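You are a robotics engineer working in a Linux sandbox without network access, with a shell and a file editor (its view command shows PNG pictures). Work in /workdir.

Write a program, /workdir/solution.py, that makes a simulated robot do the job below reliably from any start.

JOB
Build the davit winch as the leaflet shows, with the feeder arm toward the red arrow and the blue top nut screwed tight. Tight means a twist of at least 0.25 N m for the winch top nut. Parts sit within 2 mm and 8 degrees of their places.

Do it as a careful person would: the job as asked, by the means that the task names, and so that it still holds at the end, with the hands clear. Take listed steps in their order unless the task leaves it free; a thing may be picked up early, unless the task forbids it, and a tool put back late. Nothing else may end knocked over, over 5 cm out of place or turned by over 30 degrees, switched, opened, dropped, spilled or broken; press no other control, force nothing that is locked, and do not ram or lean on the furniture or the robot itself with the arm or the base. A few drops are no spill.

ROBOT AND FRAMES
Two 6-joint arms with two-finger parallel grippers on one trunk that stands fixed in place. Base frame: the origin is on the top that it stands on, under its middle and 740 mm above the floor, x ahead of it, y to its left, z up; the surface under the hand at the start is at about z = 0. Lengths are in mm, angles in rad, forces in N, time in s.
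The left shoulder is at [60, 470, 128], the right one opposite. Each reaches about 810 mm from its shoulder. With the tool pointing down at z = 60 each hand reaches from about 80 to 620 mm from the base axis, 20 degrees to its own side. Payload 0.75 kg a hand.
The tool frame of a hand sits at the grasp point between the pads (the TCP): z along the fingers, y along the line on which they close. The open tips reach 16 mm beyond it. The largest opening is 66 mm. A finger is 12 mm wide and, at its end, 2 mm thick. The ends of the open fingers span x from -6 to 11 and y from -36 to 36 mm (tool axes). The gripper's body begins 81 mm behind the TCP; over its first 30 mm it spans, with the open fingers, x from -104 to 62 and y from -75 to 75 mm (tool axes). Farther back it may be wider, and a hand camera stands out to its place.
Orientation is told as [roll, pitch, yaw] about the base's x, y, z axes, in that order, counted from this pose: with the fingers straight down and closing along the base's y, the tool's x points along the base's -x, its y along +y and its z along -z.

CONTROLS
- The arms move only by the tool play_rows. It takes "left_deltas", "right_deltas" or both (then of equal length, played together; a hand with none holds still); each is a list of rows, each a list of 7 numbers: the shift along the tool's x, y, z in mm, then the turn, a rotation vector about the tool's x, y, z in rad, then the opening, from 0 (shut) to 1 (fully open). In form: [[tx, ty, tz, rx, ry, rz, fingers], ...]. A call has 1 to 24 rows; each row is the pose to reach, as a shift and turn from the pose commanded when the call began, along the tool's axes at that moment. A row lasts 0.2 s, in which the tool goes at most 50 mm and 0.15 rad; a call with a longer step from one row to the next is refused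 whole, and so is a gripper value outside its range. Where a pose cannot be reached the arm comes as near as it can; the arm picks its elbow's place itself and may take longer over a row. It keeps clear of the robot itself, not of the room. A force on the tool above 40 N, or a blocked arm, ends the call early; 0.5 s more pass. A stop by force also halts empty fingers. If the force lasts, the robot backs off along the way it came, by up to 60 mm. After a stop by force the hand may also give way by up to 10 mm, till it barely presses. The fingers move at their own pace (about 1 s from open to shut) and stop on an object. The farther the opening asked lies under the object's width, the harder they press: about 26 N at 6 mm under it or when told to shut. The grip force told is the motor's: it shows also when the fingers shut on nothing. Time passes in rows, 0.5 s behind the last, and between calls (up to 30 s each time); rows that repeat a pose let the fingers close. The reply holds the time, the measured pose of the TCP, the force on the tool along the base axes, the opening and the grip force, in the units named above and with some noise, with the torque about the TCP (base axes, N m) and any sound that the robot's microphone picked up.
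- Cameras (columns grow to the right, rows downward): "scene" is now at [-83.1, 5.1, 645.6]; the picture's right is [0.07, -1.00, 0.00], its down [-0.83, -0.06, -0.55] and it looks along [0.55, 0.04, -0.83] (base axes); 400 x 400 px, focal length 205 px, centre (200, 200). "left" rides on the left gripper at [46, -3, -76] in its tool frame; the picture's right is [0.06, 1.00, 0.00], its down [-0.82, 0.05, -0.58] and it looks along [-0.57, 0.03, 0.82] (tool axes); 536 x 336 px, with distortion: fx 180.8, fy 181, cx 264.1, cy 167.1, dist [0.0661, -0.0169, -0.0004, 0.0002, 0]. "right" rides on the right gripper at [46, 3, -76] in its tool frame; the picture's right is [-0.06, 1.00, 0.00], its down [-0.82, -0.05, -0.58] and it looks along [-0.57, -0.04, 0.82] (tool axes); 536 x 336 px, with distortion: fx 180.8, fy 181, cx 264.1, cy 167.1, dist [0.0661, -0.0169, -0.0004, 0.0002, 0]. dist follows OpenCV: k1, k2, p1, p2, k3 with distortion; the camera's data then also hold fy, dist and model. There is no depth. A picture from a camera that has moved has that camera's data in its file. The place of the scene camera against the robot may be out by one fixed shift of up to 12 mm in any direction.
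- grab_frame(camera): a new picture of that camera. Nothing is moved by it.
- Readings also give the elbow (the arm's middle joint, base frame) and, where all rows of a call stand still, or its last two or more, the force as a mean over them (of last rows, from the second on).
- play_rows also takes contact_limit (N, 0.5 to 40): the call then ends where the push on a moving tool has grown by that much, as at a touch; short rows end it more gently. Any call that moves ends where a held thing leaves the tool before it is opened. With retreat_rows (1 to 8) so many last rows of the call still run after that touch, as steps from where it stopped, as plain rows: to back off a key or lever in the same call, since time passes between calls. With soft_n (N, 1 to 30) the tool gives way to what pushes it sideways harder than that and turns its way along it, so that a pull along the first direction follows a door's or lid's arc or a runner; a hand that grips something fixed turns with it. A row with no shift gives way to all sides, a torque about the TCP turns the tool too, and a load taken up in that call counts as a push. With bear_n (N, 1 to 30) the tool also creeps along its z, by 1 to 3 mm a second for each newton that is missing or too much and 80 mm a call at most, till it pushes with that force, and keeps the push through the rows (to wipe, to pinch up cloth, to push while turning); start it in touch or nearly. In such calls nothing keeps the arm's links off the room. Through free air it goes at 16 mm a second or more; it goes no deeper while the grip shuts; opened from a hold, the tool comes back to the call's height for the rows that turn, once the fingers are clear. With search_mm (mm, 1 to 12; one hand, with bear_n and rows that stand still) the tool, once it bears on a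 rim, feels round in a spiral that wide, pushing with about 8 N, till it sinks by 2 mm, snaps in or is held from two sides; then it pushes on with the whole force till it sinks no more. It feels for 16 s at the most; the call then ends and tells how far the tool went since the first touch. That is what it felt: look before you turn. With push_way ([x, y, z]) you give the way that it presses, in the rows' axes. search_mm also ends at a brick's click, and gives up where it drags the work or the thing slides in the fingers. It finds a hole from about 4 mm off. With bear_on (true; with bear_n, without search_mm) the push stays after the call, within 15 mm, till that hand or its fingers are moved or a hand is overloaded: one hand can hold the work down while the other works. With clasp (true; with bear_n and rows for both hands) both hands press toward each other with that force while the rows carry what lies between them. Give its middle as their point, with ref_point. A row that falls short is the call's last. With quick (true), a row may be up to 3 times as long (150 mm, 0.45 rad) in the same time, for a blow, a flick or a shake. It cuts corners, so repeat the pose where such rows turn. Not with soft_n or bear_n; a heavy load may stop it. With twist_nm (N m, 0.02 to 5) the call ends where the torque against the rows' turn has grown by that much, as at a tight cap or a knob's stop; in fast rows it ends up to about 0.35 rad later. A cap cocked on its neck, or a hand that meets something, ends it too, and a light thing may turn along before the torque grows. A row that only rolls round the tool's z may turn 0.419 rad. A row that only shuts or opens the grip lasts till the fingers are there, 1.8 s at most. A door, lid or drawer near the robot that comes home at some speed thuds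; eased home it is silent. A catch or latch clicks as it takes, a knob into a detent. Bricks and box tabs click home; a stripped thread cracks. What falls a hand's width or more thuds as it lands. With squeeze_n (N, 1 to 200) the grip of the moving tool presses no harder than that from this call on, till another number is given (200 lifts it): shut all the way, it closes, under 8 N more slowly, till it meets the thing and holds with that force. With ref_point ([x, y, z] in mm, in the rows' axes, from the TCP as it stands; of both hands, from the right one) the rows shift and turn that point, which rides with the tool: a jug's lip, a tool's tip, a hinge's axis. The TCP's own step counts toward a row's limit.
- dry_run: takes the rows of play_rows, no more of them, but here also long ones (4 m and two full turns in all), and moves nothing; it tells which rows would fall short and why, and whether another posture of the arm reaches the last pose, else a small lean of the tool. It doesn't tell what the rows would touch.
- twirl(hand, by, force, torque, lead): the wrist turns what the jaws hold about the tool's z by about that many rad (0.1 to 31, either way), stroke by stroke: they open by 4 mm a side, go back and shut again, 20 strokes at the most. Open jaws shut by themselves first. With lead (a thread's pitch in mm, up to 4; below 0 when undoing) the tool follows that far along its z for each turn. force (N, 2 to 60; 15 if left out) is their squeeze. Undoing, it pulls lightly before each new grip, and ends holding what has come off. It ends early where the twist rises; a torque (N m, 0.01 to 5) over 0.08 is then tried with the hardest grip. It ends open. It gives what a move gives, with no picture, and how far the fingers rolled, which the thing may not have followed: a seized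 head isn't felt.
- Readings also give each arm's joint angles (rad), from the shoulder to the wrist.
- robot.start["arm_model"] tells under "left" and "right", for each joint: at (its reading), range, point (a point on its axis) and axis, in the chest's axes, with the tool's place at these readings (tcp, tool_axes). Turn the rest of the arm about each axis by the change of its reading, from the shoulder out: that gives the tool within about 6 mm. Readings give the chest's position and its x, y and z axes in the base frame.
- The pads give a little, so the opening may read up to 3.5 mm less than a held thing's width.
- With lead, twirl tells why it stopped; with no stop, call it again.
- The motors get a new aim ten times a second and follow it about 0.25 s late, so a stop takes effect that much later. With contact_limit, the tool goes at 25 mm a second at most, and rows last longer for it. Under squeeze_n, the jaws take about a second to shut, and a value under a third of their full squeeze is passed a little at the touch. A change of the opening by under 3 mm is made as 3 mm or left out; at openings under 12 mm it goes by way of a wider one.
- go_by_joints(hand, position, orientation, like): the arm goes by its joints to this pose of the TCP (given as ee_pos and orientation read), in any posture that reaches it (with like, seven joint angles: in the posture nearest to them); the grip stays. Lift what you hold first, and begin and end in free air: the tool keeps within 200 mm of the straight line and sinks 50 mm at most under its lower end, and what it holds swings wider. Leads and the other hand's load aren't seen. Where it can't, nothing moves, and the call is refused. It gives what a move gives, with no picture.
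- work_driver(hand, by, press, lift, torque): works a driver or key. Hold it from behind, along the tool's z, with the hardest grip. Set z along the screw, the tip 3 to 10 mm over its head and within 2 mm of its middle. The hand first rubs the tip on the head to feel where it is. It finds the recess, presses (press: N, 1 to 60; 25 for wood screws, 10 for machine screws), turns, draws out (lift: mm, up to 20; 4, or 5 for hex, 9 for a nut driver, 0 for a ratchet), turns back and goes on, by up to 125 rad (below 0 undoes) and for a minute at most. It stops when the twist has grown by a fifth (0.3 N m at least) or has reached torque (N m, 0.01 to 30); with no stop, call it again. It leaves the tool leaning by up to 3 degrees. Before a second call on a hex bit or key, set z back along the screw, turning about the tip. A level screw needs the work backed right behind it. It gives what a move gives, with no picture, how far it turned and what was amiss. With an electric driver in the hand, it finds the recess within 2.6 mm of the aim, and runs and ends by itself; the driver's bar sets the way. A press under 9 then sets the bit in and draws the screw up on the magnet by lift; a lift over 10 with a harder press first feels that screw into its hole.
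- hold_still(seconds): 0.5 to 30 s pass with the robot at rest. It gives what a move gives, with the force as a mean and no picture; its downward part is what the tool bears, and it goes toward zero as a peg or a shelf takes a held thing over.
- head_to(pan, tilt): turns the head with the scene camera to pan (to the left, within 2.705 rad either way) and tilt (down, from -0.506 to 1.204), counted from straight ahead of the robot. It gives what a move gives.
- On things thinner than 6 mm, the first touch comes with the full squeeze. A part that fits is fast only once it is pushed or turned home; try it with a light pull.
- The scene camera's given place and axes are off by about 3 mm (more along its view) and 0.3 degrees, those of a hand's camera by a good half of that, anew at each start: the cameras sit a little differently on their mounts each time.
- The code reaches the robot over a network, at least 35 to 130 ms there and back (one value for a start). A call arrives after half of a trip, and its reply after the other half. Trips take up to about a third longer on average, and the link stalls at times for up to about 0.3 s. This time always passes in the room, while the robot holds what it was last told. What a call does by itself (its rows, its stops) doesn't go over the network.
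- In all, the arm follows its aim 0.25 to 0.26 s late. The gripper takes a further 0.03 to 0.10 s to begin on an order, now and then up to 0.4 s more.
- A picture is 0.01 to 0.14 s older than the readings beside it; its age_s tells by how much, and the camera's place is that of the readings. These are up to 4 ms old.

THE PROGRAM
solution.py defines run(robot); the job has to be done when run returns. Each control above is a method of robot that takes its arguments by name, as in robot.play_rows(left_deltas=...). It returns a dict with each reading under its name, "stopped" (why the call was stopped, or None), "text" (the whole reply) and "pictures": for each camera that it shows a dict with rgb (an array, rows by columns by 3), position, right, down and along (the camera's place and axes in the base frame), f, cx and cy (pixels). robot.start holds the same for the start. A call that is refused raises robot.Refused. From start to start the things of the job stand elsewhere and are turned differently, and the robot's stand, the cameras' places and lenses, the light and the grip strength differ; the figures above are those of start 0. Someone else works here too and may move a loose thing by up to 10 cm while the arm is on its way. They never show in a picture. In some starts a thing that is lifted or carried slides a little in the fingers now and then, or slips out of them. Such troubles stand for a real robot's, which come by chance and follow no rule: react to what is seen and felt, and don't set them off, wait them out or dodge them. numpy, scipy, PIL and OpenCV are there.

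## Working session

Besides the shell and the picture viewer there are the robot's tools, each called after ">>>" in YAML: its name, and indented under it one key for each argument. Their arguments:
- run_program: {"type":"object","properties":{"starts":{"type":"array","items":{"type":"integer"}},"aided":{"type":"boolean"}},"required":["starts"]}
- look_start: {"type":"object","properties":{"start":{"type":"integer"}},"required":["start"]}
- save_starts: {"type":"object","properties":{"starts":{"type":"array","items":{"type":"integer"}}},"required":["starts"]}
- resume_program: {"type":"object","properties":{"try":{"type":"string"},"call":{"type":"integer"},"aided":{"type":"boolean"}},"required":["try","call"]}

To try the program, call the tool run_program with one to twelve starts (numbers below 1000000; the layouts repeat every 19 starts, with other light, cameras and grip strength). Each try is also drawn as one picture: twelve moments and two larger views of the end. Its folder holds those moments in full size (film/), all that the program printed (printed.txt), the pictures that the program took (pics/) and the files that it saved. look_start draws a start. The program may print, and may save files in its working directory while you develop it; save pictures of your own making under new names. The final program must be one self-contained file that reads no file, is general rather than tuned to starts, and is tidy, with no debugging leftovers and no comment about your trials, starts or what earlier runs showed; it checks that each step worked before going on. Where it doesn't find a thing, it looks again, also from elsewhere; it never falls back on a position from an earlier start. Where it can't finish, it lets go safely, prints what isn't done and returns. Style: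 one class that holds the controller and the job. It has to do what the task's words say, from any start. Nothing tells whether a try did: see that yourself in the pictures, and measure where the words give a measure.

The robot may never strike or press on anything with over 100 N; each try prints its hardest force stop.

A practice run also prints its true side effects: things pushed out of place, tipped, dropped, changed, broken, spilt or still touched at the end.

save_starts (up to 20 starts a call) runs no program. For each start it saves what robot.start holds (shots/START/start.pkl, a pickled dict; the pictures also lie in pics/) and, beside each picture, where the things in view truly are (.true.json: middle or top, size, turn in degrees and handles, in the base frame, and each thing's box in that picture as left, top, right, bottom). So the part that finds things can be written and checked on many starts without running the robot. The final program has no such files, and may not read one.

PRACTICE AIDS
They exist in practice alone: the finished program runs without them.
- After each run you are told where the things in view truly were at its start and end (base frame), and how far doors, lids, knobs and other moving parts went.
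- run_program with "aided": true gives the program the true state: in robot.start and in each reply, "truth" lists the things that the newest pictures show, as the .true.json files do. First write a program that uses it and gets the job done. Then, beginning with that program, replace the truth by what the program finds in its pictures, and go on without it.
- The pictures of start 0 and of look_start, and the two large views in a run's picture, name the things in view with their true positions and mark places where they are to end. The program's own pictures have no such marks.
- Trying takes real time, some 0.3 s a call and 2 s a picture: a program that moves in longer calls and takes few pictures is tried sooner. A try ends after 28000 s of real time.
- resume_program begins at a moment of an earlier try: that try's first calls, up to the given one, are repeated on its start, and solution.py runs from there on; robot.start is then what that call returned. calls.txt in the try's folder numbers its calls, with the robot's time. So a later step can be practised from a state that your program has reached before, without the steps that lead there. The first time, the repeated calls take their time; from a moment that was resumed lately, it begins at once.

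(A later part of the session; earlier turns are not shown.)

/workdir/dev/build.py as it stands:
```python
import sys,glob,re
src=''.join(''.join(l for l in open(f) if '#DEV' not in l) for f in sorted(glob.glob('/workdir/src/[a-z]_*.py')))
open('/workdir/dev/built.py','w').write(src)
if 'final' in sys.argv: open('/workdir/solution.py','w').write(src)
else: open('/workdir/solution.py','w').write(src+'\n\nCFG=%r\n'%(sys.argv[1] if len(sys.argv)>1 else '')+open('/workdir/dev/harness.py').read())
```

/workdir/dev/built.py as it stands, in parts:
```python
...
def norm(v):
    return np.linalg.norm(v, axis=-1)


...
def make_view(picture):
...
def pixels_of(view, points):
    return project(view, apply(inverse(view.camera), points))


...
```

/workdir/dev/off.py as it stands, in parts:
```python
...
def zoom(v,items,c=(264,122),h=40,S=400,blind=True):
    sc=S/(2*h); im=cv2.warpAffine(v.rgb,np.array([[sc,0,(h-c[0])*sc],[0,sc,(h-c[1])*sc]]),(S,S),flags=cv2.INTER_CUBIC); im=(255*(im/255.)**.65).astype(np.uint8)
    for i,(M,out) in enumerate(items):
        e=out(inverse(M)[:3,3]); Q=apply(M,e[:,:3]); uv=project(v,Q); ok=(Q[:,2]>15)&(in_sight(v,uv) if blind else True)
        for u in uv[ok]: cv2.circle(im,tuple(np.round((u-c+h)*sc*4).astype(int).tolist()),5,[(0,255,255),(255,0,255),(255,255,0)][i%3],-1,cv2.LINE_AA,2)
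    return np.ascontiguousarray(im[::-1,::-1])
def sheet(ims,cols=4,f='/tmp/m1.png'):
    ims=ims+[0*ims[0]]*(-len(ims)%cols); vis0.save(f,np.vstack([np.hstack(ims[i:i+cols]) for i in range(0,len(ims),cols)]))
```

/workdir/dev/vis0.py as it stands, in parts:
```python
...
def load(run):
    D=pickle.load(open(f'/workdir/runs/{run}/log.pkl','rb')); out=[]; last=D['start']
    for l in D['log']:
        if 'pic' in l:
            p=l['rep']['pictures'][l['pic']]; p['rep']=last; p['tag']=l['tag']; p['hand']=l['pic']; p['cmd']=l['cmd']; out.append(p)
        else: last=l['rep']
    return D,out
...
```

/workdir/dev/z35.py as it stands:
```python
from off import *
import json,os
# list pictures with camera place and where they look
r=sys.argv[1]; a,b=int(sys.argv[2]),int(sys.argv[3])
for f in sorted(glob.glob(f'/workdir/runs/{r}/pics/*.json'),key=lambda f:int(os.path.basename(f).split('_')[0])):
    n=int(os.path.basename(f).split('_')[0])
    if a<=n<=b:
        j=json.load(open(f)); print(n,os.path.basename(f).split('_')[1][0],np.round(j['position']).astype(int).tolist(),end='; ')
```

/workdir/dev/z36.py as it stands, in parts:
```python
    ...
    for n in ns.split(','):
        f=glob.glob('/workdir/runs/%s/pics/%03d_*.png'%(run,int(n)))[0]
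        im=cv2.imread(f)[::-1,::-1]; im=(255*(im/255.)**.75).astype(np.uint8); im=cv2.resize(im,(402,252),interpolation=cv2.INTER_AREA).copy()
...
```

View /tmp/m1.png

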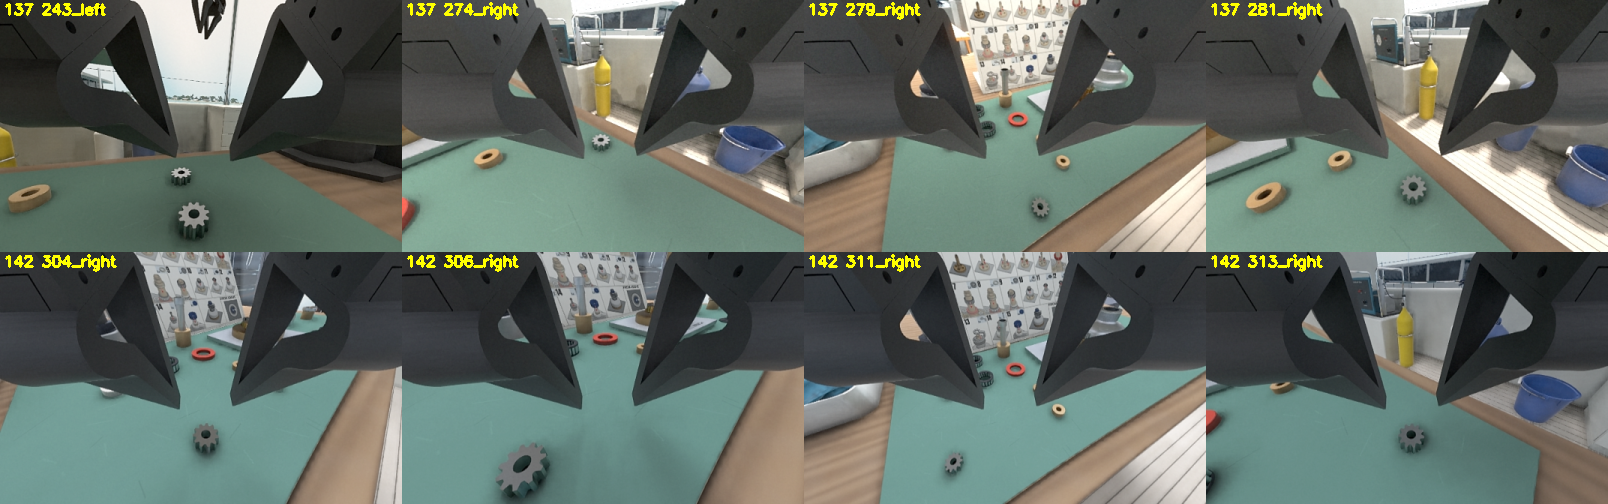

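>>> run_program:
  starts: [144,146,147,148,149,152,153,154,155,158,159,160]

```text
start 144: the program ran to its end; ended at 939 s after 753 calls; force stops 0; side effects: none; picture: runs/044_start144/film.png
truly, at the start (base frame, mm): gear axle middle [339.0, -120.0, 25.0], turned 45.0 degrees; large winch gear middle [297.0, -163.0, 14.0], turned 45.0 degrees; small winch gear middle [251.0, -209.0, 14.0], turned 45.0 degrees; gear axle middle [297.0, -78.0, 25.0], turned 45.0 degrees; large winch gear middle [255.0, -120.0, 14.0], turned 45.0 degrees; small winch gear middle [209.0, -166.0, 14.0], turned 45.0 degrees; thrust ring middle [233.0, -28.0, 13.0], turned 45.0 degrees; roller bearing middle [177.0, -85.0, 17.0], turned 45.0 degrees; bearing spacer middle [124.0, -138.0, 14.0], turned 45.0 degrees; roller bearing middle [124.0, -32.0, 17.0], turned 45.0 degrees; winch drum middle [453.0, 240.0, 49.0], turned 45.0 degrees; black tailing jaw middle [544.0, 106.0, 16.0], turned 45.0 degrees; grey tailing jaw middle [619.0, 180.0, 16.0], turned 45.0 degrees; line feeder arm middle [590.0, 300.0, 30.0], turned 45.0 degrees; winch spindle middle [182.0, 30.0, 58.0], turned 45.0 degrees; winch top nut middle [679.0, 240.0, 16.0], turned 45.0 degrees
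truly, at the end (base frame, mm): winch drum middle [357.0, 75.0, 78.0], turned 23.0 degrees; black tailing jaw middle [357.0, 74.0, 125.0], turned 40.0 degrees; grey tailing jaw middle [358.0, 74.0, 138.0], turned 30.0 degrees; line feeder arm middle [367.0, 84.0, 137.0], turned 43.0 degrees; winch spindle middle [357.0, 74.0, 125.0], turned 65.0 degrees; winch top nut middle [357.0, 74.0, 160.0], turned -44.0 degrees; winch leaflet middle [146.0, 251.0, 133.0], turned 48.0 degrees
truly, parts that move: blue mailer front wall turns from 90 (shut) to 0 (open) degrees: 0 at the start, 0 to 0 on the way, 0 at the end
small gear: it is not where it was
spindle: it slipped out of the fingers
The winch is built and its top nut is tight.

start 146: the program ran to its end; ended at 893 s after 728 calls; force stops 0; side effects: none; picture: runs/044_start146/film.png
truly, at the start (base frame, mm): large winch gear middle [297.0, -163.0, 14.0], turned 45.0 degrees; gear axle middle [297.0, -78.0, 25.0], turned 45.0 degrees; large winch gear middle [255.0, -120.0, 14.0], turned 45.0 degrees; thrust ring middle [233.0, -28.0, 13.0], turned 45.0 degrees; roller bearing middle [177.0, -85.0, 17.0], turned 45.0 degrees; bearing spacer middle [124.0, -138.0, 14.0], turned 45.0 degrees; roller bearing middle [124.0, -32.0, 17.0], turned 45.0 degrees; winch drum middle [453.0, 240.0, 49.0], turned 45.0 degrees; black tailing jaw middle [544.0, 106.0, 16.0], turned 45.0 degrees; grey tailing jaw middle [619.0, 180.0, 16.0], turned 45.0 degrees; line feeder arm middle [590.0, 300.0, 30.0], turned 45.0 degrees; winch spindle middle [182.0, 30.0, 58.0], turned 45.0 degrees; winch top nut middle [679.0, 240.0, 16.0], turned 45.0 degrees; winch leaflet middle [178.0, 251.0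, 133.0], turned 43.0 degrees; winch pedestal middle [357.0, 74.0, 85.0], turned 45.0 degrees; winch kit board middle [375.0, 57.0, 22.0], turned 45.0 degrees
truly, at the end (base frame, mm): winch drum middle [357.0, 74.0, 78.0], turned 20.0 degrees; black tailing jaw middle [357.0, 74.0, 125.0], turned 28.0 degrees; grey tailing jaw middle [357.0, 74.0, 138.0], turned 19.0 degrees; line feeder arm middle [367.0, 84.0, 137.0], turned 44.0 degrees; winch spindle middle [357.0, 74.0, 125.0], turned 69.0 degrees; winch top nut middle [357.0, 74.0, 160.0], turned -7.0 degrees; winch leaflet middle [178.0, 251.0, 133.0], turned 43.0 degrees
pawl: the part is not where it was
The winch is built and its top nut is tight.

start 147: the program ran to its end; ended at 808 s after 734 calls; force stops 0; side effects: none; picture: runs/044_start147/film.png
truly, at the start (base frame, mm): gear axle middle [339.0, -120.0, 25.0], turned 45.0 degrees; large winch gear middle [297.0, -163.0, 14.0], turned 45.0 degrees; gear axle middle [297.0, -78.0, 25.0], turned 45.0 degrees; large winch gear middle [255.0, -120.0, 14.0], turned 45.0 degrees; thrust ring middle [233.0, -28.0, 13.0], turned 45.0 degrees; roller bearing middle [177.0, -85.0, 17.0], turned 45.0 degrees; bearing spacer middle [124.0, -138.0, 14.0], turned 45.0 degrees; roller bearing middle [124.0, -32.0, 17.0], turned 45.0 degrees; winch drum middle [453.0, 240.0, 49.0], turned 45.0 degrees; black tailing jaw middle [544.0, 106.0, 16.0], turned 45.0 degrees; grey tailing jaw middle [619.0, 180.0, 16.0], turned 45.0 degrees; line feeder arm middle [590.0, 300.0, 30.0], turned 45.0 degrees; winch spindle middle [182.0, 30.0, 58.0], turned 45.0 degrees; winch top nut middle [679.0, 240.0, 16.0], turned 45.0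 degrees; winch leaflet middle [211.0, 290.0, 133.0], turned 40.0 degrees; winch pedestal middle [357.0, 74.0, 85.0], turned 45.0 degrees
truly, at the end (base frame, mm): winch drum middle [357.0, 74.0, 78.0], turned 20.0 degrees; black tailing jaw middle [357.0, 74.0, 125.0], turned 30.0 degrees; grey tailing jaw middle [357.0, 74.0, 138.0], turned 21.0 degrees; line feeder arm middle [367.0, 84.0, 137.0], turned 45.0 degrees; winch spindle middle [357.0, 75.0, 125.0], turned 61.0 degrees; winch top nut middle [357.0, 74.0, 160.0], turned -29.0 degrees; winch leaflet middle [211.0, 290.0, 133.0], turned 40.0 degrees
The winch is built and its top nut is tight.

start 148: the program ran to its end; ended at 890 s after 743 calls; force stops 0; side effects: none; picture: runs/044_start148/film.png
truly, at the start (base frame, mm): gear axle middle [339.0, -120.0, 25.0], turned 45.0 degrees; large winch gear middle [297.0, -163.0, 14.0], turned 45.0 degrees; small winch gear middle [251.0, -209.0, 14.0], turned 45.0 degrees; gear axle middle [297.0, -78.0, 25.0], turned 45.0 degrees; large winch gear middle [255.0, -120.0, 14.0], turned 45.0 degrees; thrust ring middle [233.0, -28.0, 13.0], turned 45.0 degrees; roller bearing middle [177.0, -85.0, 17.0], turned 45.0 degrees; bearing spacer middle [124.0, -138.0, 14.0], turned 45.0 degrees; roller bearing middle [124.0, -32.0, 17.0], turned 45.0 degrees; winch drum middle [453.0, 240.0, 49.0], turned 45.0 degrees; black tailing jaw middle [544.0, 106.0, 16.0], turned 45.0 degrees; grey tailing jaw middle [619.0, 180.0, 16.0], turned 45.0 degrees; line feeder arm middle [590.0, 300.0, 30.0], turned 45.0 degrees; winch spindle middle [182.0, 30.0, 58.0], turned 45.0 degrees; winch top nut middle [679.0, 240.0, 16.0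], turned 45.0 degrees; winch leaflet middle [176.0, 262.0, 133.0], turned 43.0 degrees
truly, at the end (base frame, mm): winch drum middle [357.0, 75.0, 78.0], turned 20.0 degrees; black tailing jaw middle [358.0, 74.0, 125.0], turned 30.0 degrees; grey tailing jaw middle [358.0, 74.0, 138.0], turned 10.0 degrees; line feeder arm middle [367.0, 84.0, 137.0], turned 43.0 degrees; winch spindle middle [357.0, 75.0, 125.0], turned 61.0 degrees; winch top nut middle [357.0, 74.0, 160.0], turned -63.0 degrees; winch leaflet middle [176.0, 262.0, 133.0], turned 43.0 degrees
The winch is built and its top nut is tight.

start 149: the program ran to its end; ended at 898 s after 755 calls; force stops 0; side effects: none; picture: runs/044_start149/film.png
truly, at the start (base frame, mm): gear axle middle [339.0, -120.0, 25.0], turned 45.0 degrees; large winch gear middle [297.0, -163.0, 14.0], turned 45.0 degrees; small winch gear middle [251.0, -209.0, 14.0], turned 45.0 degrees; winch pawl middle [209.0, -251.0, 19.0], turned 45.0 degrees; gear axle middle [297.0, -78.0, 25.0], turned 45.0 degrees; large winch gear middle [255.0, -120.0, 14.0], turned 45.0 degrees; small winch gear middle [209.0, -166.0, 14.0], turned 45.0 degrees; thrust ring middle [233.0, -28.0, 13.0], turned 45.0 degrees; roller bearing middle [177.0, -85.0, 17.0], turned 45.0 degrees; bearing spacer middle [124.0, -138.0, 14.0], turned 45.0 degrees; roller bearing middle [124.0, -32.0, 17.0], turned 45.0 degrees; winch drum middle [453.0, 240.0, 49.0], turned 45.0 degrees; black tailing jaw middle [544.0, 106.0, 16.0], turned 45.0 degrees; grey tailing jaw middle [619.0, 180.0, 16.0], turned 45.0 degrees; line feeder arm middle [590.0, 300.0, 30.0], turned 45.0 degrees; winch spindle middle [182.0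, 30.0, 58.0], turned 45.0 degrees
truly, at the end (base frame, mm): winch drum middle [357.0, 73.0, 78.0], turned 23.0 degrees; black tailing jaw middle [357.0, 74.0, 125.0], turned 31.0 degrees; grey tailing jaw middle [357.0, 74.0, 138.0], turned 30.0 degrees; line feeder arm middle [367.0, 84.0, 137.0], turned 44.0 degrees; winch spindle middle [357.0, 74.0, 125.0], turned 61.0 degrees; winch top nut middle [357.0, 74.0, 160.0], turned -32.0 degrees; winch leaflet middle [158.0, 258.0, 133.0], turned 40.0 degrees
pawl: it is not where it was
The winch is built and its top nut is tight.

start 152: the program ran to its end; ended at 1343 s after 691 calls; force stops 0; side effects: none; picture: runs/044_start152/film.png
truly, at the start (base frame, mm): gear axle middle [339.0, -120.0, 25.0], turned 45.0 degrees; large winch gear middle [297.0, -163.0, 14.0], turned 45.0 degrees; small winch gear middle [251.0, -209.0, 14.0], turned 45.0 degrees; gear axle middle [297.0, -78.0, 25.0], turned 45.0 degrees; large winch gear middle [255.0, -120.0, 14.0], turned 45.0 degrees; thrust ring middle [233.0, -28.0, 13.0], turned 45.0 degrees; roller bearing middle [177.0, -85.0, 17.0], turned 45.0 degrees; bearing spacer middle [124.0, -138.0, 14.0], turned 45.0 degrees; roller bearing middle [124.0, -32.0, 17.0], turned 45.0 degrees; winch drum middle [453.0, 240.0, 49.0], turned 45.0 degrees; black tailing jaw middle [544.0, 106.0, 16.0], turned 45.0 degrees; grey tailing jaw middle [619.0, 180.0, 16.0], turned 45.0 degrees; line feeder arm middle [590.0, 300.0, 30.0], turned 45.0 degrees; winch spindle middle [182.0, 30.0, 58.0], turned 45.0 degrees; winch top nut middle [679.0, 240.0, 16.0], turned 45.0 degrees; winch leaflet middle [197.0, 266.0, 133.0], turned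 43.0 degrees
truly, at the end (base frame, mm): gear axle middle [383.0, 99.0, 53.0], turned 18.0 degrees; large winch gear middle [297.0, -163.0, 14.0], turned 45.0 degrees; winch pawl middle [382.0, 49.0, 47.0], turned -135.0 degrees; large winch gear middle [255.0, -120.0, 14.0], turned 45.0 degrees; winch pawl middle [332.0, 100.0, 47.0], turned 44.0 degrees; thrust ring middle [233.0, -28.0, 13.0], turned 45.0 degrees; roller bearing middle [177.0, -85.0, 17.0], turned 45.0 degrees; bearing spacer middle [124.0, -138.0, 14.0], turned 45.0 degrees; roller bearing middle [124.0, -32.0, 17.0], turned 45.0 degrees; winch drum middle [453.0, 240.0, 49.0], turned 45.0 degrees; black tailing jaw middle [545.0, 106.0, 16.0], turned 45.0 degrees; grey tailing jaw middle [627.0, 152.0, 16.0], turned 45.0 degrees; line feeder arm middle [590.0, 300.0, 30.0], turned 45.0 degrees; winch spindle middle [182.0, 30.0, 58.0], turned 45.0 degrees; winch top nut middle [679.0, 240.0, 16.0], turned 45.0 degrees; winch leaflet middle [196.0, 266.0, 133.0], turned 43.0 degrees
truly, parts that move: blue mailer front wall turns from 90 (shut) to 0 (open) degrees: 0 at the start, 0 to 0 on the way, 0 at the end
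axle: it is not where it was
axle: the fingers are blocked
axle: it is not where it was
axle: the fingers are blocked
axle: it is not where it was
axle: it is not where it was
axle: it is not where it was
axle: it is not where it was
axle: it is not where it was
axle: it is not where it was
axle: it is not where it was
axle: it is not where it was
axle: it is not where it was
Stopped (it could not be fitted). Not done: fit the axle, fit the large gear, fit the large gear, fit the small gear, fit the small gear, fit the thrust ring, fit the bearing, fit the spacer, fit the bearing, fit the drum, fit the black jaw, fit the grey jaw, fit the feeder arm, fit the spindle, fit the top nut, tighten the top nut.

start 153: the program ran to its end; ended at 898 s after 760 calls; force stops 0; side effects: none; picture: runs/044_start153/film.png
truly, at the start (base frame, mm): gear axle middle [339.0, -120.0, 25.0], turned 45.0 degrees; large winch gear middle [297.0, -163.0, 14.0], turned 45.0 degrees; gear axle middle [297.0, -78.0, 25.0], turned 45.0 degrees; large winch gear middle [255.0, -120.0, 14.0], turned 45.0 degrees; thrust ring middle [233.0, -28.0, 13.0], turned 45.0 degrees; roller bearing middle [177.0, -85.0, 17.0], turned 45.0 degrees; bearing spacer middle [124.0, -138.0, 14.0], turned 45.0 degrees; roller bearing middle [124.0, -32.0, 17.0], turned 45.0 degrees; winch drum middle [453.0, 240.0, 49.0], turned 45.0 degrees; black tailing jaw middle [544.0, 106.0, 16.0], turned 45.0 degrees; grey tailing jaw middle [619.0, 180.0, 16.0], turned 45.0 degrees; line feeder arm middle [590.0, 300.0, 30.0], turned 45.0 degrees; winch spindle middle [182.0, 30.0, 58.0], turned 45.0 degrees; winch top nut middle [679.0, 240.0, 16.0], turned 45.0 degrees; winch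 pedestal middle [357.0, 74.0, 85.0], turned 45.0 degrees; winch leaflet middle [154.0, 250.0, 133.0], turned 44.0 degrees
truly, at the end (base frame, mm): winch drum middle [358.0, 74.0, 78.0], turned 21.0 degrees; black tailing jaw middle [357.0, 75.0, 125.0], turned 20.0 degrees; grey tailing jaw middle [357.0, 75.0, 138.0], turned 10.0 degrees; line feeder arm middle [367.0, 84.0, 137.0], turned 43.0 degrees; winch spindle middle [357.0, 75.0, 125.0], turned 61.0 degrees; winch top nut middle [357.0, 74.0, 160.0], turned -39.0 degrees; winch leaflet middle [154.0, 250.0, 133.0], turned 44.0 degrees
The winch is built and its top nut is tight.

start 154: the program ran to its end; ended at 947 s after 738 calls; force stops 0; side effects: none; picture: runs/044_start154/film.png
truly, at the start (base frame, mm): gear axle middle [339.0, -120.0, 25.0], turned 45.0 degrees; large winch gear middle [297.0, -163.0, 14.0], turned 45.0 degrees; small winch gear middle [251.0, -209.0, 14.0], turned 45.0 degrees; gear axle middle [297.0, -78.0, 25.0], turned 45.0 degrees; large winch gear middle [255.0, -120.0, 14.0], turned 45.0 degrees; small winch gear middle [209.0, -166.0, 14.0], turned 45.0 degrees; thrust ring middle [233.0, -28.0, 13.0], turned 45.0 degrees; roller bearing middle [177.0, -85.0, 17.0], turned 45.0 degrees; bearing spacer middle [124.0, -138.0, 14.0], turned 45.0 degrees; roller bearing middle [124.0, -32.0, 17.0], turned 45.0 degrees; winch drum middle [453.0, 240.0, 49.0], turned 45.0 degrees; black tailing jaw middle [544.0, 106.0, 16.0], turned 45.0 degrees; grey tailing jaw middle [619.0, 180.0, 16.0], turned 45.0 degrees; line feeder arm middle [590.0, 300.0, 30.0], turned 45.0 degrees; winch spindle middle [182.0, 30.0, 58.0], turned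 45.0 degrees; winch top nut middle [679.0, 240.0, 16.0], turned 45.0 degrees
truly, at the end (base frame, mm): winch drum middle [358.0, 74.0, 78.0], turned 22.0 degrees; black tailing jaw middle [358.0, 74.0, 125.0], turned 19.0 degrees; grey tailing jaw middle [357.0, 74.0, 138.0], turned 29.0 degrees; line feeder arm middle [367.0, 84.0, 137.0], turned 45.0 degrees; winch spindle middle [357.0, 75.0, 125.0], turned 60.0 degrees; winch top nut middle [357.0, 74.0, 160.0], turned -87.0 degrees; winch leaflet middle [151.0, 248.0, 133.0], turned 42.0 degrees
The winch is built and its top nut is tight.

start 155: the program ran to its end; ended at 974 s after 766 calls; force stops 0; side effects: none; picture: runs/044_start155/film.png
truly, at the start (base frame, mm): gear axle middle [339.0, -120.0, 25.0], turned 45.0 degrees; large winch gear middle [297.0, -163.0, 14.0], turned 45.0 degrees; gear axle middle [297.0, -78.0, 25.0], turned 45.0 degrees; large winch gear middle [255.0, -120.0, 14.0], turned 45.0 degrees; thrust ring middle [233.0, -28.0, 13.0], turned 45.0 degrees; roller bearing middle [177.0, -85.0, 17.0], turned 45.0 degrees; bearing spacer middle [124.0, -138.0, 14.0], turned 45.0 degrees; roller bearing middle [124.0, -32.0, 17.0], turned 45.0 degrees; winch drum middle [453.0, 240.0, 49.0], turned 45.0 degrees; black tailing jaw middle [544.0, 106.0, 16.0], turned 45.0 degrees; grey tailing jaw middle [619.0, 180.0, 16.0], turned 45.0 degrees; line feeder arm middle [590.0, 300.0, 30.0], turned 45.0 degrees; winch spindle middle [182.0, 30.0, 58.0], turned 45.0 degrees; winch top nut middle [679.0, 240.0, 16.0], turned 45.0 degrees; winch pedestal middle [357.0, 74.0, 85.0], turned 45.0 degrees; winch leaflet middle [144.0, 246.0, 133.0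], turned 47.0 degrees
truly, at the end (base frame, mm): winch drum middle [357.0, 74.0, 78.0], turned 23.0 degrees; black tailing jaw middle [357.0, 74.0, 125.0], turned 31.0 degrees; grey tailing jaw middle [357.0, 74.0, 138.0], turned 0.0 degrees; line feeder arm middle [367.0, 83.0, 137.0], turned 43.0 degrees; winch spindle middle [357.0, 74.0, 125.0], turned 61.0 degrees; winch top nut middle [357.0, 74.0, 160.0], turned -102.0 degrees; winch leaflet middle [144.0, 246.0, 133.0], turned 47.0 degrees
The winch is built and its top nut is tight.

start 158: the program ran to its end; ended at 919 s after 773 calls; force stops 0; side effects: none; picture: runs/044_start158/film.png
truly, at the start (base frame, mm): gear axle middle [339.0, -120.0, 25.0], turned 45.0 degrees; large winch gear middle [297.0, -163.0, 14.0], turned 45.0 degrees; gear axle middle [297.0, -78.0, 25.0], turned 45.0 degrees; large winch gear middle [255.0, -120.0, 14.0], turned 45.0 degrees; thrust ring middle [233.0, -28.0, 13.0], turned 45.0 degrees; roller bearing middle [177.0, -85.0, 17.0], turned 45.0 degrees; bearing spacer middle [124.0, -138.0, 14.0], turned 45.0 degrees; roller bearing middle [124.0, -32.0, 17.0], turned 45.0 degrees; winch drum middle [453.0, 240.0, 49.0], turned 45.0 degrees; black tailing jaw middle [544.0, 106.0, 16.0], turned 45.0 degrees; grey tailing jaw middle [619.0, 180.0, 16.0], turned 45.0 degrees; line feeder arm middle [590.0, 300.0, 30.0], turned 45.0 degrees; winch spindle middle [182.0, 30.0, 58.0], turned 45.0 degrees; winch top nut middle [679.0, 240.0, 16.0], turned 45.0 degrees; winch pedestal middle [357.0, 74.0, 85.0], turned 45.0 degrees; winch kit board middle [375.0, 57.0, 22.0], turned 45.0 degrees
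truly, at the end (base frame, mm): winch drum middle [356.0, 74.0, 78.0], turned 19.0 degrees; black tailing jaw middle [357.0, 75.0, 125.0], turned 29.0 degrees; grey tailing jaw middle [357.0, 75.0, 138.0], turned 9.0 degrees; line feeder arm middle [367.0, 84.0, 137.0], turned 42.0 degrees; winch spindle middle [357.0, 74.0, 125.0], turned 62.0 degrees; winch top nut middle [357.0, 74.0, 160.0], turned -11.0 degrees; winch leaflet middle [153.0, 252.0, 133.0], turned 47.0 degrees
The winch is built and its top nut is tight.

start 159: the simulator could not run this start; take another

start 160: the program ran to its end; ended at 2537 s after 1017 calls; force stops 0; side effects: none; picture: runs/044_start160/film.png
truly, at the start (base frame, mm): gear axle middle [339.0, -120.0, 25.0], turned 45.0 degrees; large winch gear middle [297.0, -163.0, 14.0], turned 45.0 degrees; gear axle middle [297.0, -78.0, 25.0], turned 45.0 degrees; large winch gear middle [255.0, -120.0, 14.0], turned 45.0 degrees; thrust ring middle [233.0, -28.0, 13.0], turned 45.0 degrees; roller bearing middle [177.0, -85.0, 17.0], turned 45.0 degrees; bearing spacer middle [124.0, -138.0, 14.0], turned 45.0 degrees; roller bearing middle [124.0, -32.0, 17.0], turned 45.0 degrees; winch drum middle [453.0, 240.0, 49.0], turned 45.0 degrees; black tailing jaw middle [544.0, 106.0, 16.0], turned 45.0 degrees; grey tailing jaw middle [619.0, 180.0, 16.0], turned 45.0 degrees; line feeder arm middle [590.0, 300.0, 30.0], turned 45.0 degrees; winch spindle middle [182.0, 30.0, 58.0], turned 45.0 degrees; winch top nut middle [679.0, 240.0, 16.0], turned 45.0 degrees; winch pedestal middle [357.0, 74.0, 85.0], turned 45.0 degrees; winch leaflet middle [156.0, 245.0, 133.0], turned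 44.0 degrees
truly, at the end (base frame, mm): large winch gear middle [297.0, -163.0, 14.0], turned 45.0 degrees; large winch gear middle [255.0, -120.0, 14.0], turned 45.0 degrees; thrust ring middle [233.0, -28.0, 13.0], turned 45.0 degrees; roller bearing middle [177.0, -85.0, 17.0], turned 45.0 degrees; bearing spacer middle [124.0, -138.0, 14.0], turned 45.0 degrees; roller bearing middle [124.0, -32.0, 17.0], turned 45.0 degrees; winch drum middle [453.0, 240.0, 49.0], turned 45.0 degrees; black tailing jaw middle [544.0, 106.0, 16.0], turned 45.0 degrees; grey tailing jaw middle [619.0, 180.0, 16.0], turned 45.0 degrees; line feeder arm middle [590.0, 300.0, 30.0], turned 45.0 degrees; winch spindle middle [182.0, 30.0, 58.0], turned 45.0 degrees; winch top nut middle [679.0, 240.0, 16.0], turned 45.0 degrees; winch leaflet middle [156.0, 245.0, 133.0], turned 44.0 degrees
truly, parts that move: blue mailer front wall turns from 90 (shut) to 0 (open) degrees: 0 at the start, 0 to 0 on the way, 0 at the end
axle: it is not where it was
axle: it is not where it was
axle: it is not where it was
axle: it is not where it was
axle: it is not where it was
axle: it is not where it was
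axle: it is not where it was
axle: it is not where it was
axle: it is not where it was
axle: it is not where it was
axle: it is not where it was
Stopped (it could not be fitted). Not done: fit the axle, fit the large gear, fit the large gear, fit the small gear, fit the small gear, fit the thrust ring, fit the bearing, fit the spacer, fit the bearing, fit the drum, fit the black jaw, fit the grey jaw, fit the feeder arm, fit the spindle, fit the top nut, tighten the top nut.
```

```bash
cd /workdir/dev; python3 z35.py 044_start152 0 260; echo; echo;  python3 z35.py 044_start160 0 260
```

```text
0 l [274, 147, 352]; 0 s [-84, 3, 644]; 0 r [275, -142, 310]; 6 s [-84, 3, 644]; 7 l [331, 474, 362]; 9 l [307, 150, 289]; 12 l [274, 62, 292]; 14 l [391, 156, 293]; 16 r [329, -478, 361]; 20 r [300, -23, 268]; 22 r [218, 7, 244]; 25 r [394, -88, 246]; 26 l [332, 467, 365]; 27 r [394, -88, 246]; 30 r [119, -146, 226]; 34 l [545, 320, 226]; 37 l [402, 342, 229]; 40 l [229, 24, 234]; 42 l [404, 103, 209]; 45 l [181, 1, 232]; 48 l [275, 230, 228]; 50 l [154, -50, 186]; 54 l [478, 271, 228]; 56 l [222, 170, 229]; 59 l [480, 183, 188]; 61 l [469, 398, 228]; 64 l [165, 104, 227]; 68 r [101, -267, 118]; 70 r [105, -265, 85]; 72 r [104, -266, 72]; 74 r [105, -265, 70]; 78 r [103, -266, 82]; 80 r [268, 41, 127]; 83 r [264, 42, 110]; 85 r [264, 42, 106]; 87 r [264, 42, 104]; 89 r [265, 42, 100]; 93 r [266, 42, 94]; 95 r [266, 42, 94]; 99 r [265, 42, 120]; 102 r [178, -311, 153]; 104 r [179, -310, 123]; 106 r [179, -311, 108]; 108 r [180, -311, 104]; 112 r [179, -312, 117]; 114 r [45, -237, 130]; 116 r [45, -237, 112]; 118 r [45, -236, 103]; 125 r [122, -113, 123]; 128 r [121, -116, 90]; 130 r [121, -114, 76]; 132 r [121, -115, 73]; 135 r [121, -116, 88]; 139 r [346, -34, 127]; 141 r [347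, -34, 114]; 143 r [347, -34, 108]; 145 r [347, -33, 106]; 147 r [348, -32, 102]; 151 r [348, -33, 94]; 153 r [348, -33, 94]; 157 r [348, -34, 119]; 161 l [266, -12, 151]; 163 l [269, -10, 118]; 165 l [272, -14, 101]; 167 l [272, -14, 95]; 171 l [271, -11, 134]; 173 l [385, 170, 153]; 175 l [384, 171, 138]; 177 l [385, 170, 133]; 179 l [386, 169, 130]; 181 l [386, 168, 129]; 184 l [385, 168, 120]; 188 l [384, 169, 140]; 190 l [404, 165, 243]; 192 l [300, 192, 210]; 195 l [256, 170, 185]; 196 l [256, 170, 185]; 197 r [323, -486, 367]; 199 l [355, 248, 228]; 201 l [228, 27, 236]; 204 l [275, 230, 228]; 206 l [400, 101, 210]; 208 l [480, 272, 226]; 210 l [108, 44, 228]; 213 l [182, -67, 141]; 215 l [181, -66, 169]; 216 r [323, -486, 368]; 218 l [163, -8, 209]; 220 l [219, -55, 185]; 223 l [218, 59, 213]; 225 l [165, 104, 230]; 228 r [90, -240, 208]; 231 r [49, -232, 225]; 233 r [234, -133, 227]; 235 r [227, -23, 210]; 237 r [338, -49, 228]; 240 r [238, 51, 186]; 242 r [118, -7, 228]; 244 r [414, -80, 212]; 247 l [481, 272, 229]; 250 l [524, 217, 210]; 252 l [338, 286, 230]; 254 l [545, 320, 227]; 256 l [292, -47, 129]; 258 l [293, -46, 98]; 

0 l [274, 148, 309]; 0 s [-91, -2, 638]; 0 r [351, -468, 304]; 6 s [-91, -2, 638]; 7 l [332, 479, 360]; 9 l [309, 150, 291]; 12 l [272, 66, 295]; 14 l [390, 156, 295]; 16 r [330, -476, 365]; 20 r [300, -25, 269]; 22 r [214, 19, 246]; 25 r [387, -82, 240]; 26 l [333, 472, 368]; 27 r [387, -82, 240]; 30 r [117, -135, 222]; 34 l [482, 274, 230]; 37 l [341, 289, 231]; 39 l [400, 107, 214]; 42 l [179, 1, 223]; 46 r [97, -248, 123]; 49 r [100, -248, 88]; 51 r [97, -250, 75]; 53 r [98, -249, 73]; 57 r [99, -250, 88]; 59 r [256, 53, 123]; 62 r [257, 56, 113]; 64 r [256, 56, 106]; 66 r [256, 57, 98]; 68 r [257, 57, 98]; 73 r [257, 56, 121]; 76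 r [178, -300, 152]; 78 r [182, -306, 119]; 80 r [181, -305, 108]; 82 r [181, -305, 104]; 86 r [180, -305, 117]; 88 r [41, -224, 127]; 90 r [40, -225, 109]; 93 r [41, -225, 102]; 100 r [129, -110, 120]; 102 r [130, -112, 87]; 104 r [130, -113, 73]; 106 r [130, -113, 71]; 110 r [129, -114, 84]; 114 r [340, -25, 122]; 116 r [339, -23, 110]; 118 r [336, -21, 107]; 120 r [338, -20, 103]; 123 r [337, -21, 98]; 125 r [337, -21, 95]; 127 r [337, -20, 94]; 131 r [336, -23, 118]; 135 l [265, -3, 142]; 137 l [267, 0, 112]; 139 l [268, 1, 92]; 142 l [268, -2, 87]; 145 l [269, -1, 129]; 147 l [360, 180, 145]; 149 l [362, 180, 134]; 152 l [358, 178, 129]; 154 l [360, 179, 127]; 156 l [359, 178, 121]; 158 l [360, 179, 116]; 162 l [360, 178, 142]; 166 r [312, -191, 155]; 168 r [312, -187, 121]; 170 r [313, -187, 99]; 172 r [313, -187, 97]; 176 r [313, -187, 137]; 178 r [298, -15, 158]; 180 r [298, -14, 142]; 182 r [299, -16, 136]; 184 r [300, -14, 130]; 186 r [300, -14, 130]; 189 r [300, -14, 126]; 192 r [302, -10, 124]; 194 r [301, -10, 158]; 197 r [299, -16, 146]; 199 r [298, -16, 139]; 201 r [298, -16, 136]; 203 r [298, -17, 129]; 205 r [298, -16, 127]; 207 r [300, -14, 126]; 209 r [303, -15, 126]; 214 r [304, -14, 150]; 216 r [290, -32, 226]; 218 r [276, -56, 208]; 220 r [218, 46, 209]; 221 l [329, 470, 370]; 222 r [218, 46, 209]; 224 r [229, -124, 226]; 227 r [338, -37, 223]; 229 r [190, -53, 224]; 231 r [116, 5, 223]; 233 r [407, -66, 207]; 236 r [52, -222, 227]; 239 l [339, 289, 233]; 241 l [106, 46, 233]; 245 r [225, -216, 154]; 247 l [332, 473, 369]; 248 r [226, -216, 185]; 250 r [118, -136, 225]; 253 r [50, -220, 225]; 255 r [192, -54, 222]; 257 r [228, -123, 226]; 260 r [104, -277, 226]; 
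```

View /workdir/runs/044_start152/film.png

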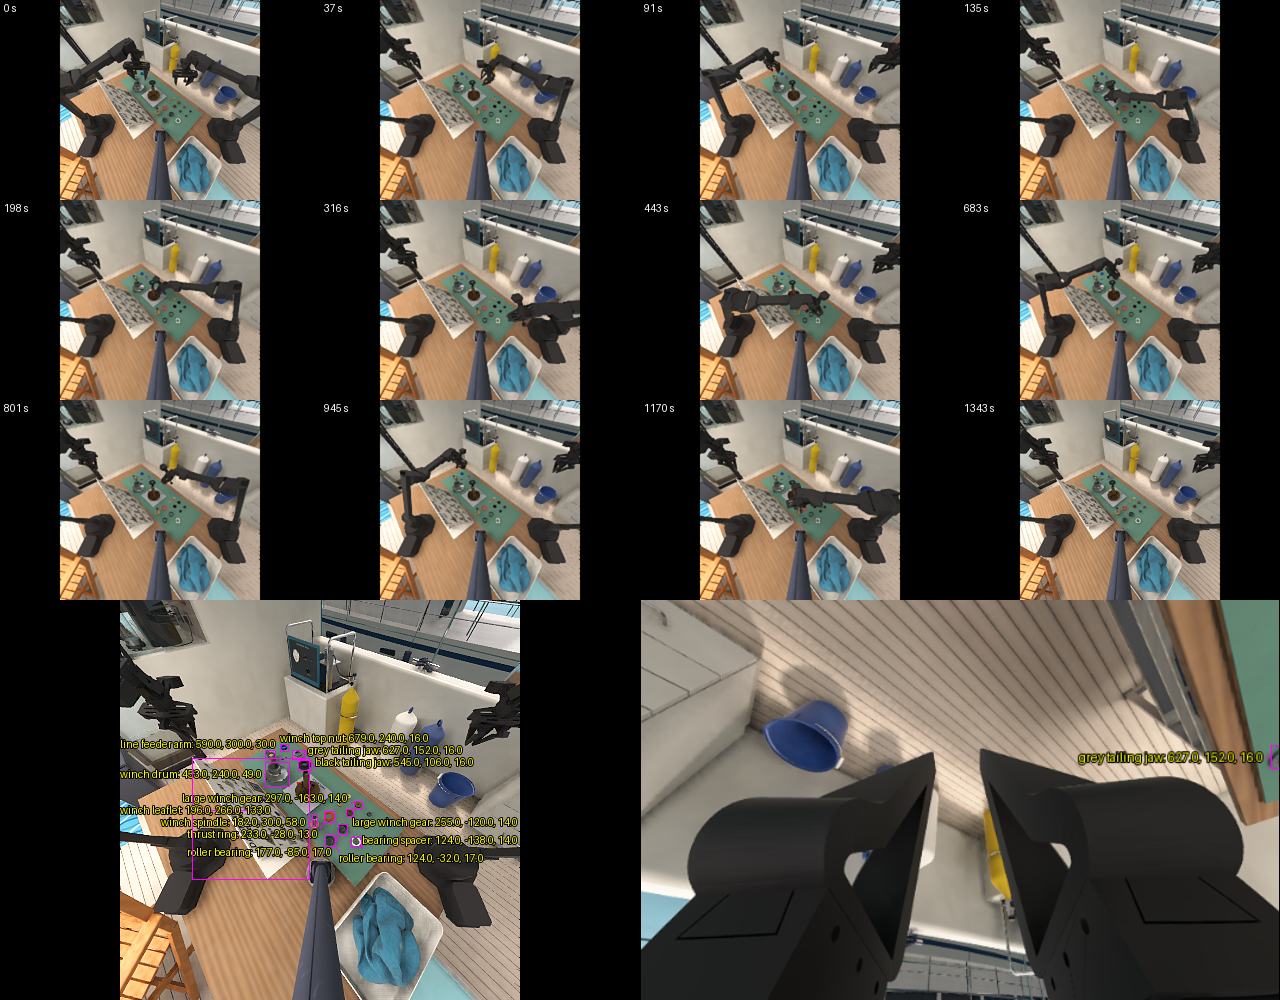

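```bash
cd /workdir/dev; cat > z37.py <<'E'
from off import *
import json,os
# crops around a world point: run:pics:x,y,z,half
ims=[]
for spec in sys.argv[1:]:
    run,ns,p=spec.split(':'); *p,half=map(float,p.split(',')); p=np.array(p)
    for n in ns.split(','):
        f=glob.glob('/workdir/runs/%s/pics/%03d_*.png'%(run,int(n)))[0]; j=json.load(open(f[:-3]+'json')); j['rgb']=cv2.imread(f)[...,::-1].copy(); v=make_view(j)
        c=pixels_of(v,p[None])[0]; im=zoom(v,[],c,half*180/norm(v.camera[:3,3]-p),320); cv2.putText(im,run[9:]+' '+os.path.basename(f)[:-4],(4,16),0,.55,(255,255,0),2); ims.append(im)
sheet(ims,4)
E
python3 z37.py 044_start152:173,181,184,188,190,192,195,206:383,100,55,35 044_start160:178,186,189,192,194,203,207,209,214,216,218,220:332,49,55,35
```

```text
(no output)
```

View /tmp/m1.png

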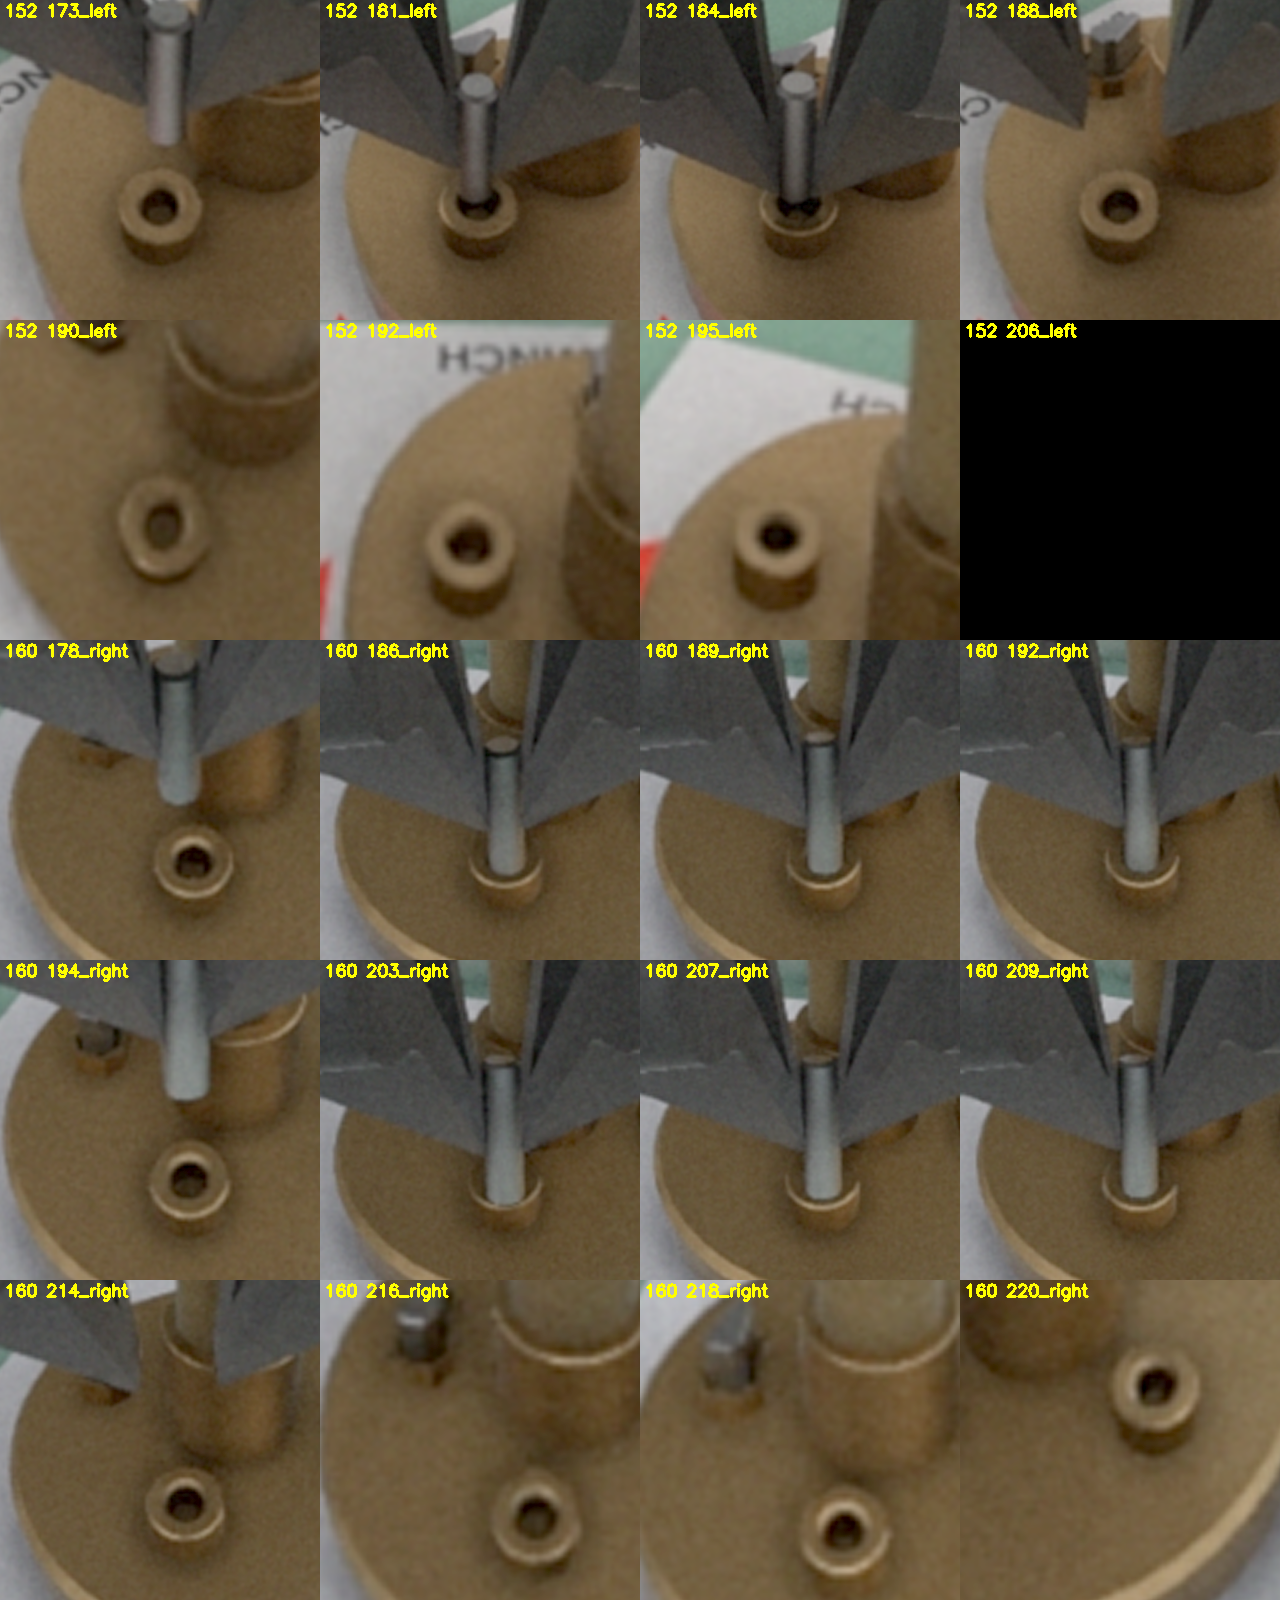

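```bash
cd /workdir/dev; sed -n 120,200p harness.py; cat lg.sh; python3 build.py "draw=1,calls=205"
```

```text
        return r
    def put(s,arm,goal,*a,**k):
        s.goal=goal
        if getattr(s,'drop',None) and s.drop[0]==arm.held.kind:
            _,x,y,z,tip=s.drop; s.drop=(getattr(s,'drops',None) or [None]).pop(0); R=(s.tool(arm)@arm.grip)[:3,:3]
            while clearance(s.room(arm.held),apply(pose(R@rot(1,tip),(x,y,z))@inverse(arm.grip),hand_points(66)))<6: z+=5
            log('DROP from',z); s.travel(arm,pose(R@rot(1,tip),(x,y,z))@inverse(arm.grip)); s.set_gap(arm,arm.gap+25); s.rise(arm,45); s.set_gap(arm,0); raise Setback('test drop')
        return super().put(arm,goal,*a,**k)
    def seen_at(s,arm,part,place):
        r=super().seen_at(arm,part,place); m=P.view.marks[-1]
        log('SEEN' if r else 'UNSEEN',part.kind,'%.2f/%d'%(m[2],m[4]),(inverse(place)@P.view.camera@m[0])[:3,3].round(1),s.ped); return r
    def recover(s,leg):
        log('SETBACK',leg.part.kind,sys.exc_info()[1]); s.leg=leg; s.snap('r%04d'%P.n); r=super().recover(leg); log('RECOVERED',r); return r
    def approach(s,leg):
        r=super().approach(leg)
        if not r: log('RETRY plan')
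        return r
    def roll(s,arm,angle,*a,**k):
        q=arm.q[5]; r=super().roll(arm,angle,*a,**k)
        log('   roll %.2f did %.2f'%(angle,arm.q[5]-q),r,'tip',((s.tool(arm)-s.pedestal)[:3,3]-15.5*UP).round(1),'lean',deg(lean_of(s.tool(arm)@pose(POINTING_DOWN))),'twist %.2f'%s.twist(arm),'gap',arm.gap); return r
    def pull_tight(s,arm,idle):
        s.tw=[]; r=super().pull_tight(arm,idle); log('TIGHT',r,np.round(s.tw,2),'gap',arm.gap); return r
    tw=[]
    def twist(s,arm):
        t=super().twist(arm); s.tw.append(t); return t
    def tighten(s,nut):
        s.k=18; s.snap('18'); super().tighten(nut)
    def fit(s,step):
        s.k=[st is step for st in STEPS].index(True); s.snap('%02d'%s.k); super().fit(step)
    def survey(s,*a,**k):
        n=len(s.loose); r=super().survey(*a,**k)
        for p in s.loose[n:]: log('   found','FALLEN' if p.form.standing else 'ASKEW %s'%deg(p.place[:2,2]) if p.form.askew else '',p.kind,p.place[:3,3].round(1),deg(yaw_of(p.place)),'%.2f'%p.score)
        return r
    def calibrate(s,arm,*a):
        super().calibrate(arm,*a); log('CAL',arm.name,(arm.errors[:11]*1000).round(),arm.errors[11:14].round(1),'ped',s.pedestal[:2,3].round(1),deg(yaw_of(s.pedestal)),'leaflet',s.leaflet[:2,3].round())
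def run(robot):
    global P
    P=Proxy(robot); t0=time.time()
    try:
        if 'resume' in OPT:
            x=pickle.load(open('/workdir/runs/'+OPT['resume'],'rb'))
            P.n,d=x if len(x)==2 else (int(OPT['resume'][-8:-4]),dict(x[0],reply={}))
            w=Dev.__new__(Dev); w.__dict__.update(d); w.robot=P
            upgrade(w)
            if 'code' in OPT: globals()['w']=w; exec(open('/workdir/dev/'+OPT['code']).read(),globals()); return
            for k in range(OPT.get('first',w.k),OPT.get('upto',18)): w.fit(STEPS[k])
            if OPT.get('upto',18)==18: w.tighten(w.fitted[-1])
            w.leave()
        elif 'upto' in OPT:
            w=Dev(P); w.prepare()
            for k in range(OPT['upto']): w.fit(STEPS[k])
            w.leave()
        else: Dev(P).build()
    except Exception as e: log('TRACE',traceback.format_exc()[-1500:]); log('FAIL',repr(e))
    finally: flush(); log('END wall %.0f'%(time.time()-t0))
#!/bin/bash
# lg.sh run from to
awk -v a=${2:-0} -v b=${3:-99999} '$1+0>=a && $1+0<=b || $1+0==0' /workdir/runs/$1/log.txt | sed 's/  */ /g; s/\[ /[/g; s/ \]/]/g; s/\. /  /g; s/\.\]/]/g; s/  */ /g; s/-0\([] ]\)/0\1/g; s/; the commanded pose is now the measured one//; s/CALL play_rows//; s/.push_way.: [^]]*\],*//; s/stopped: stopped in row//' | cut -c1-${W:-190}
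```

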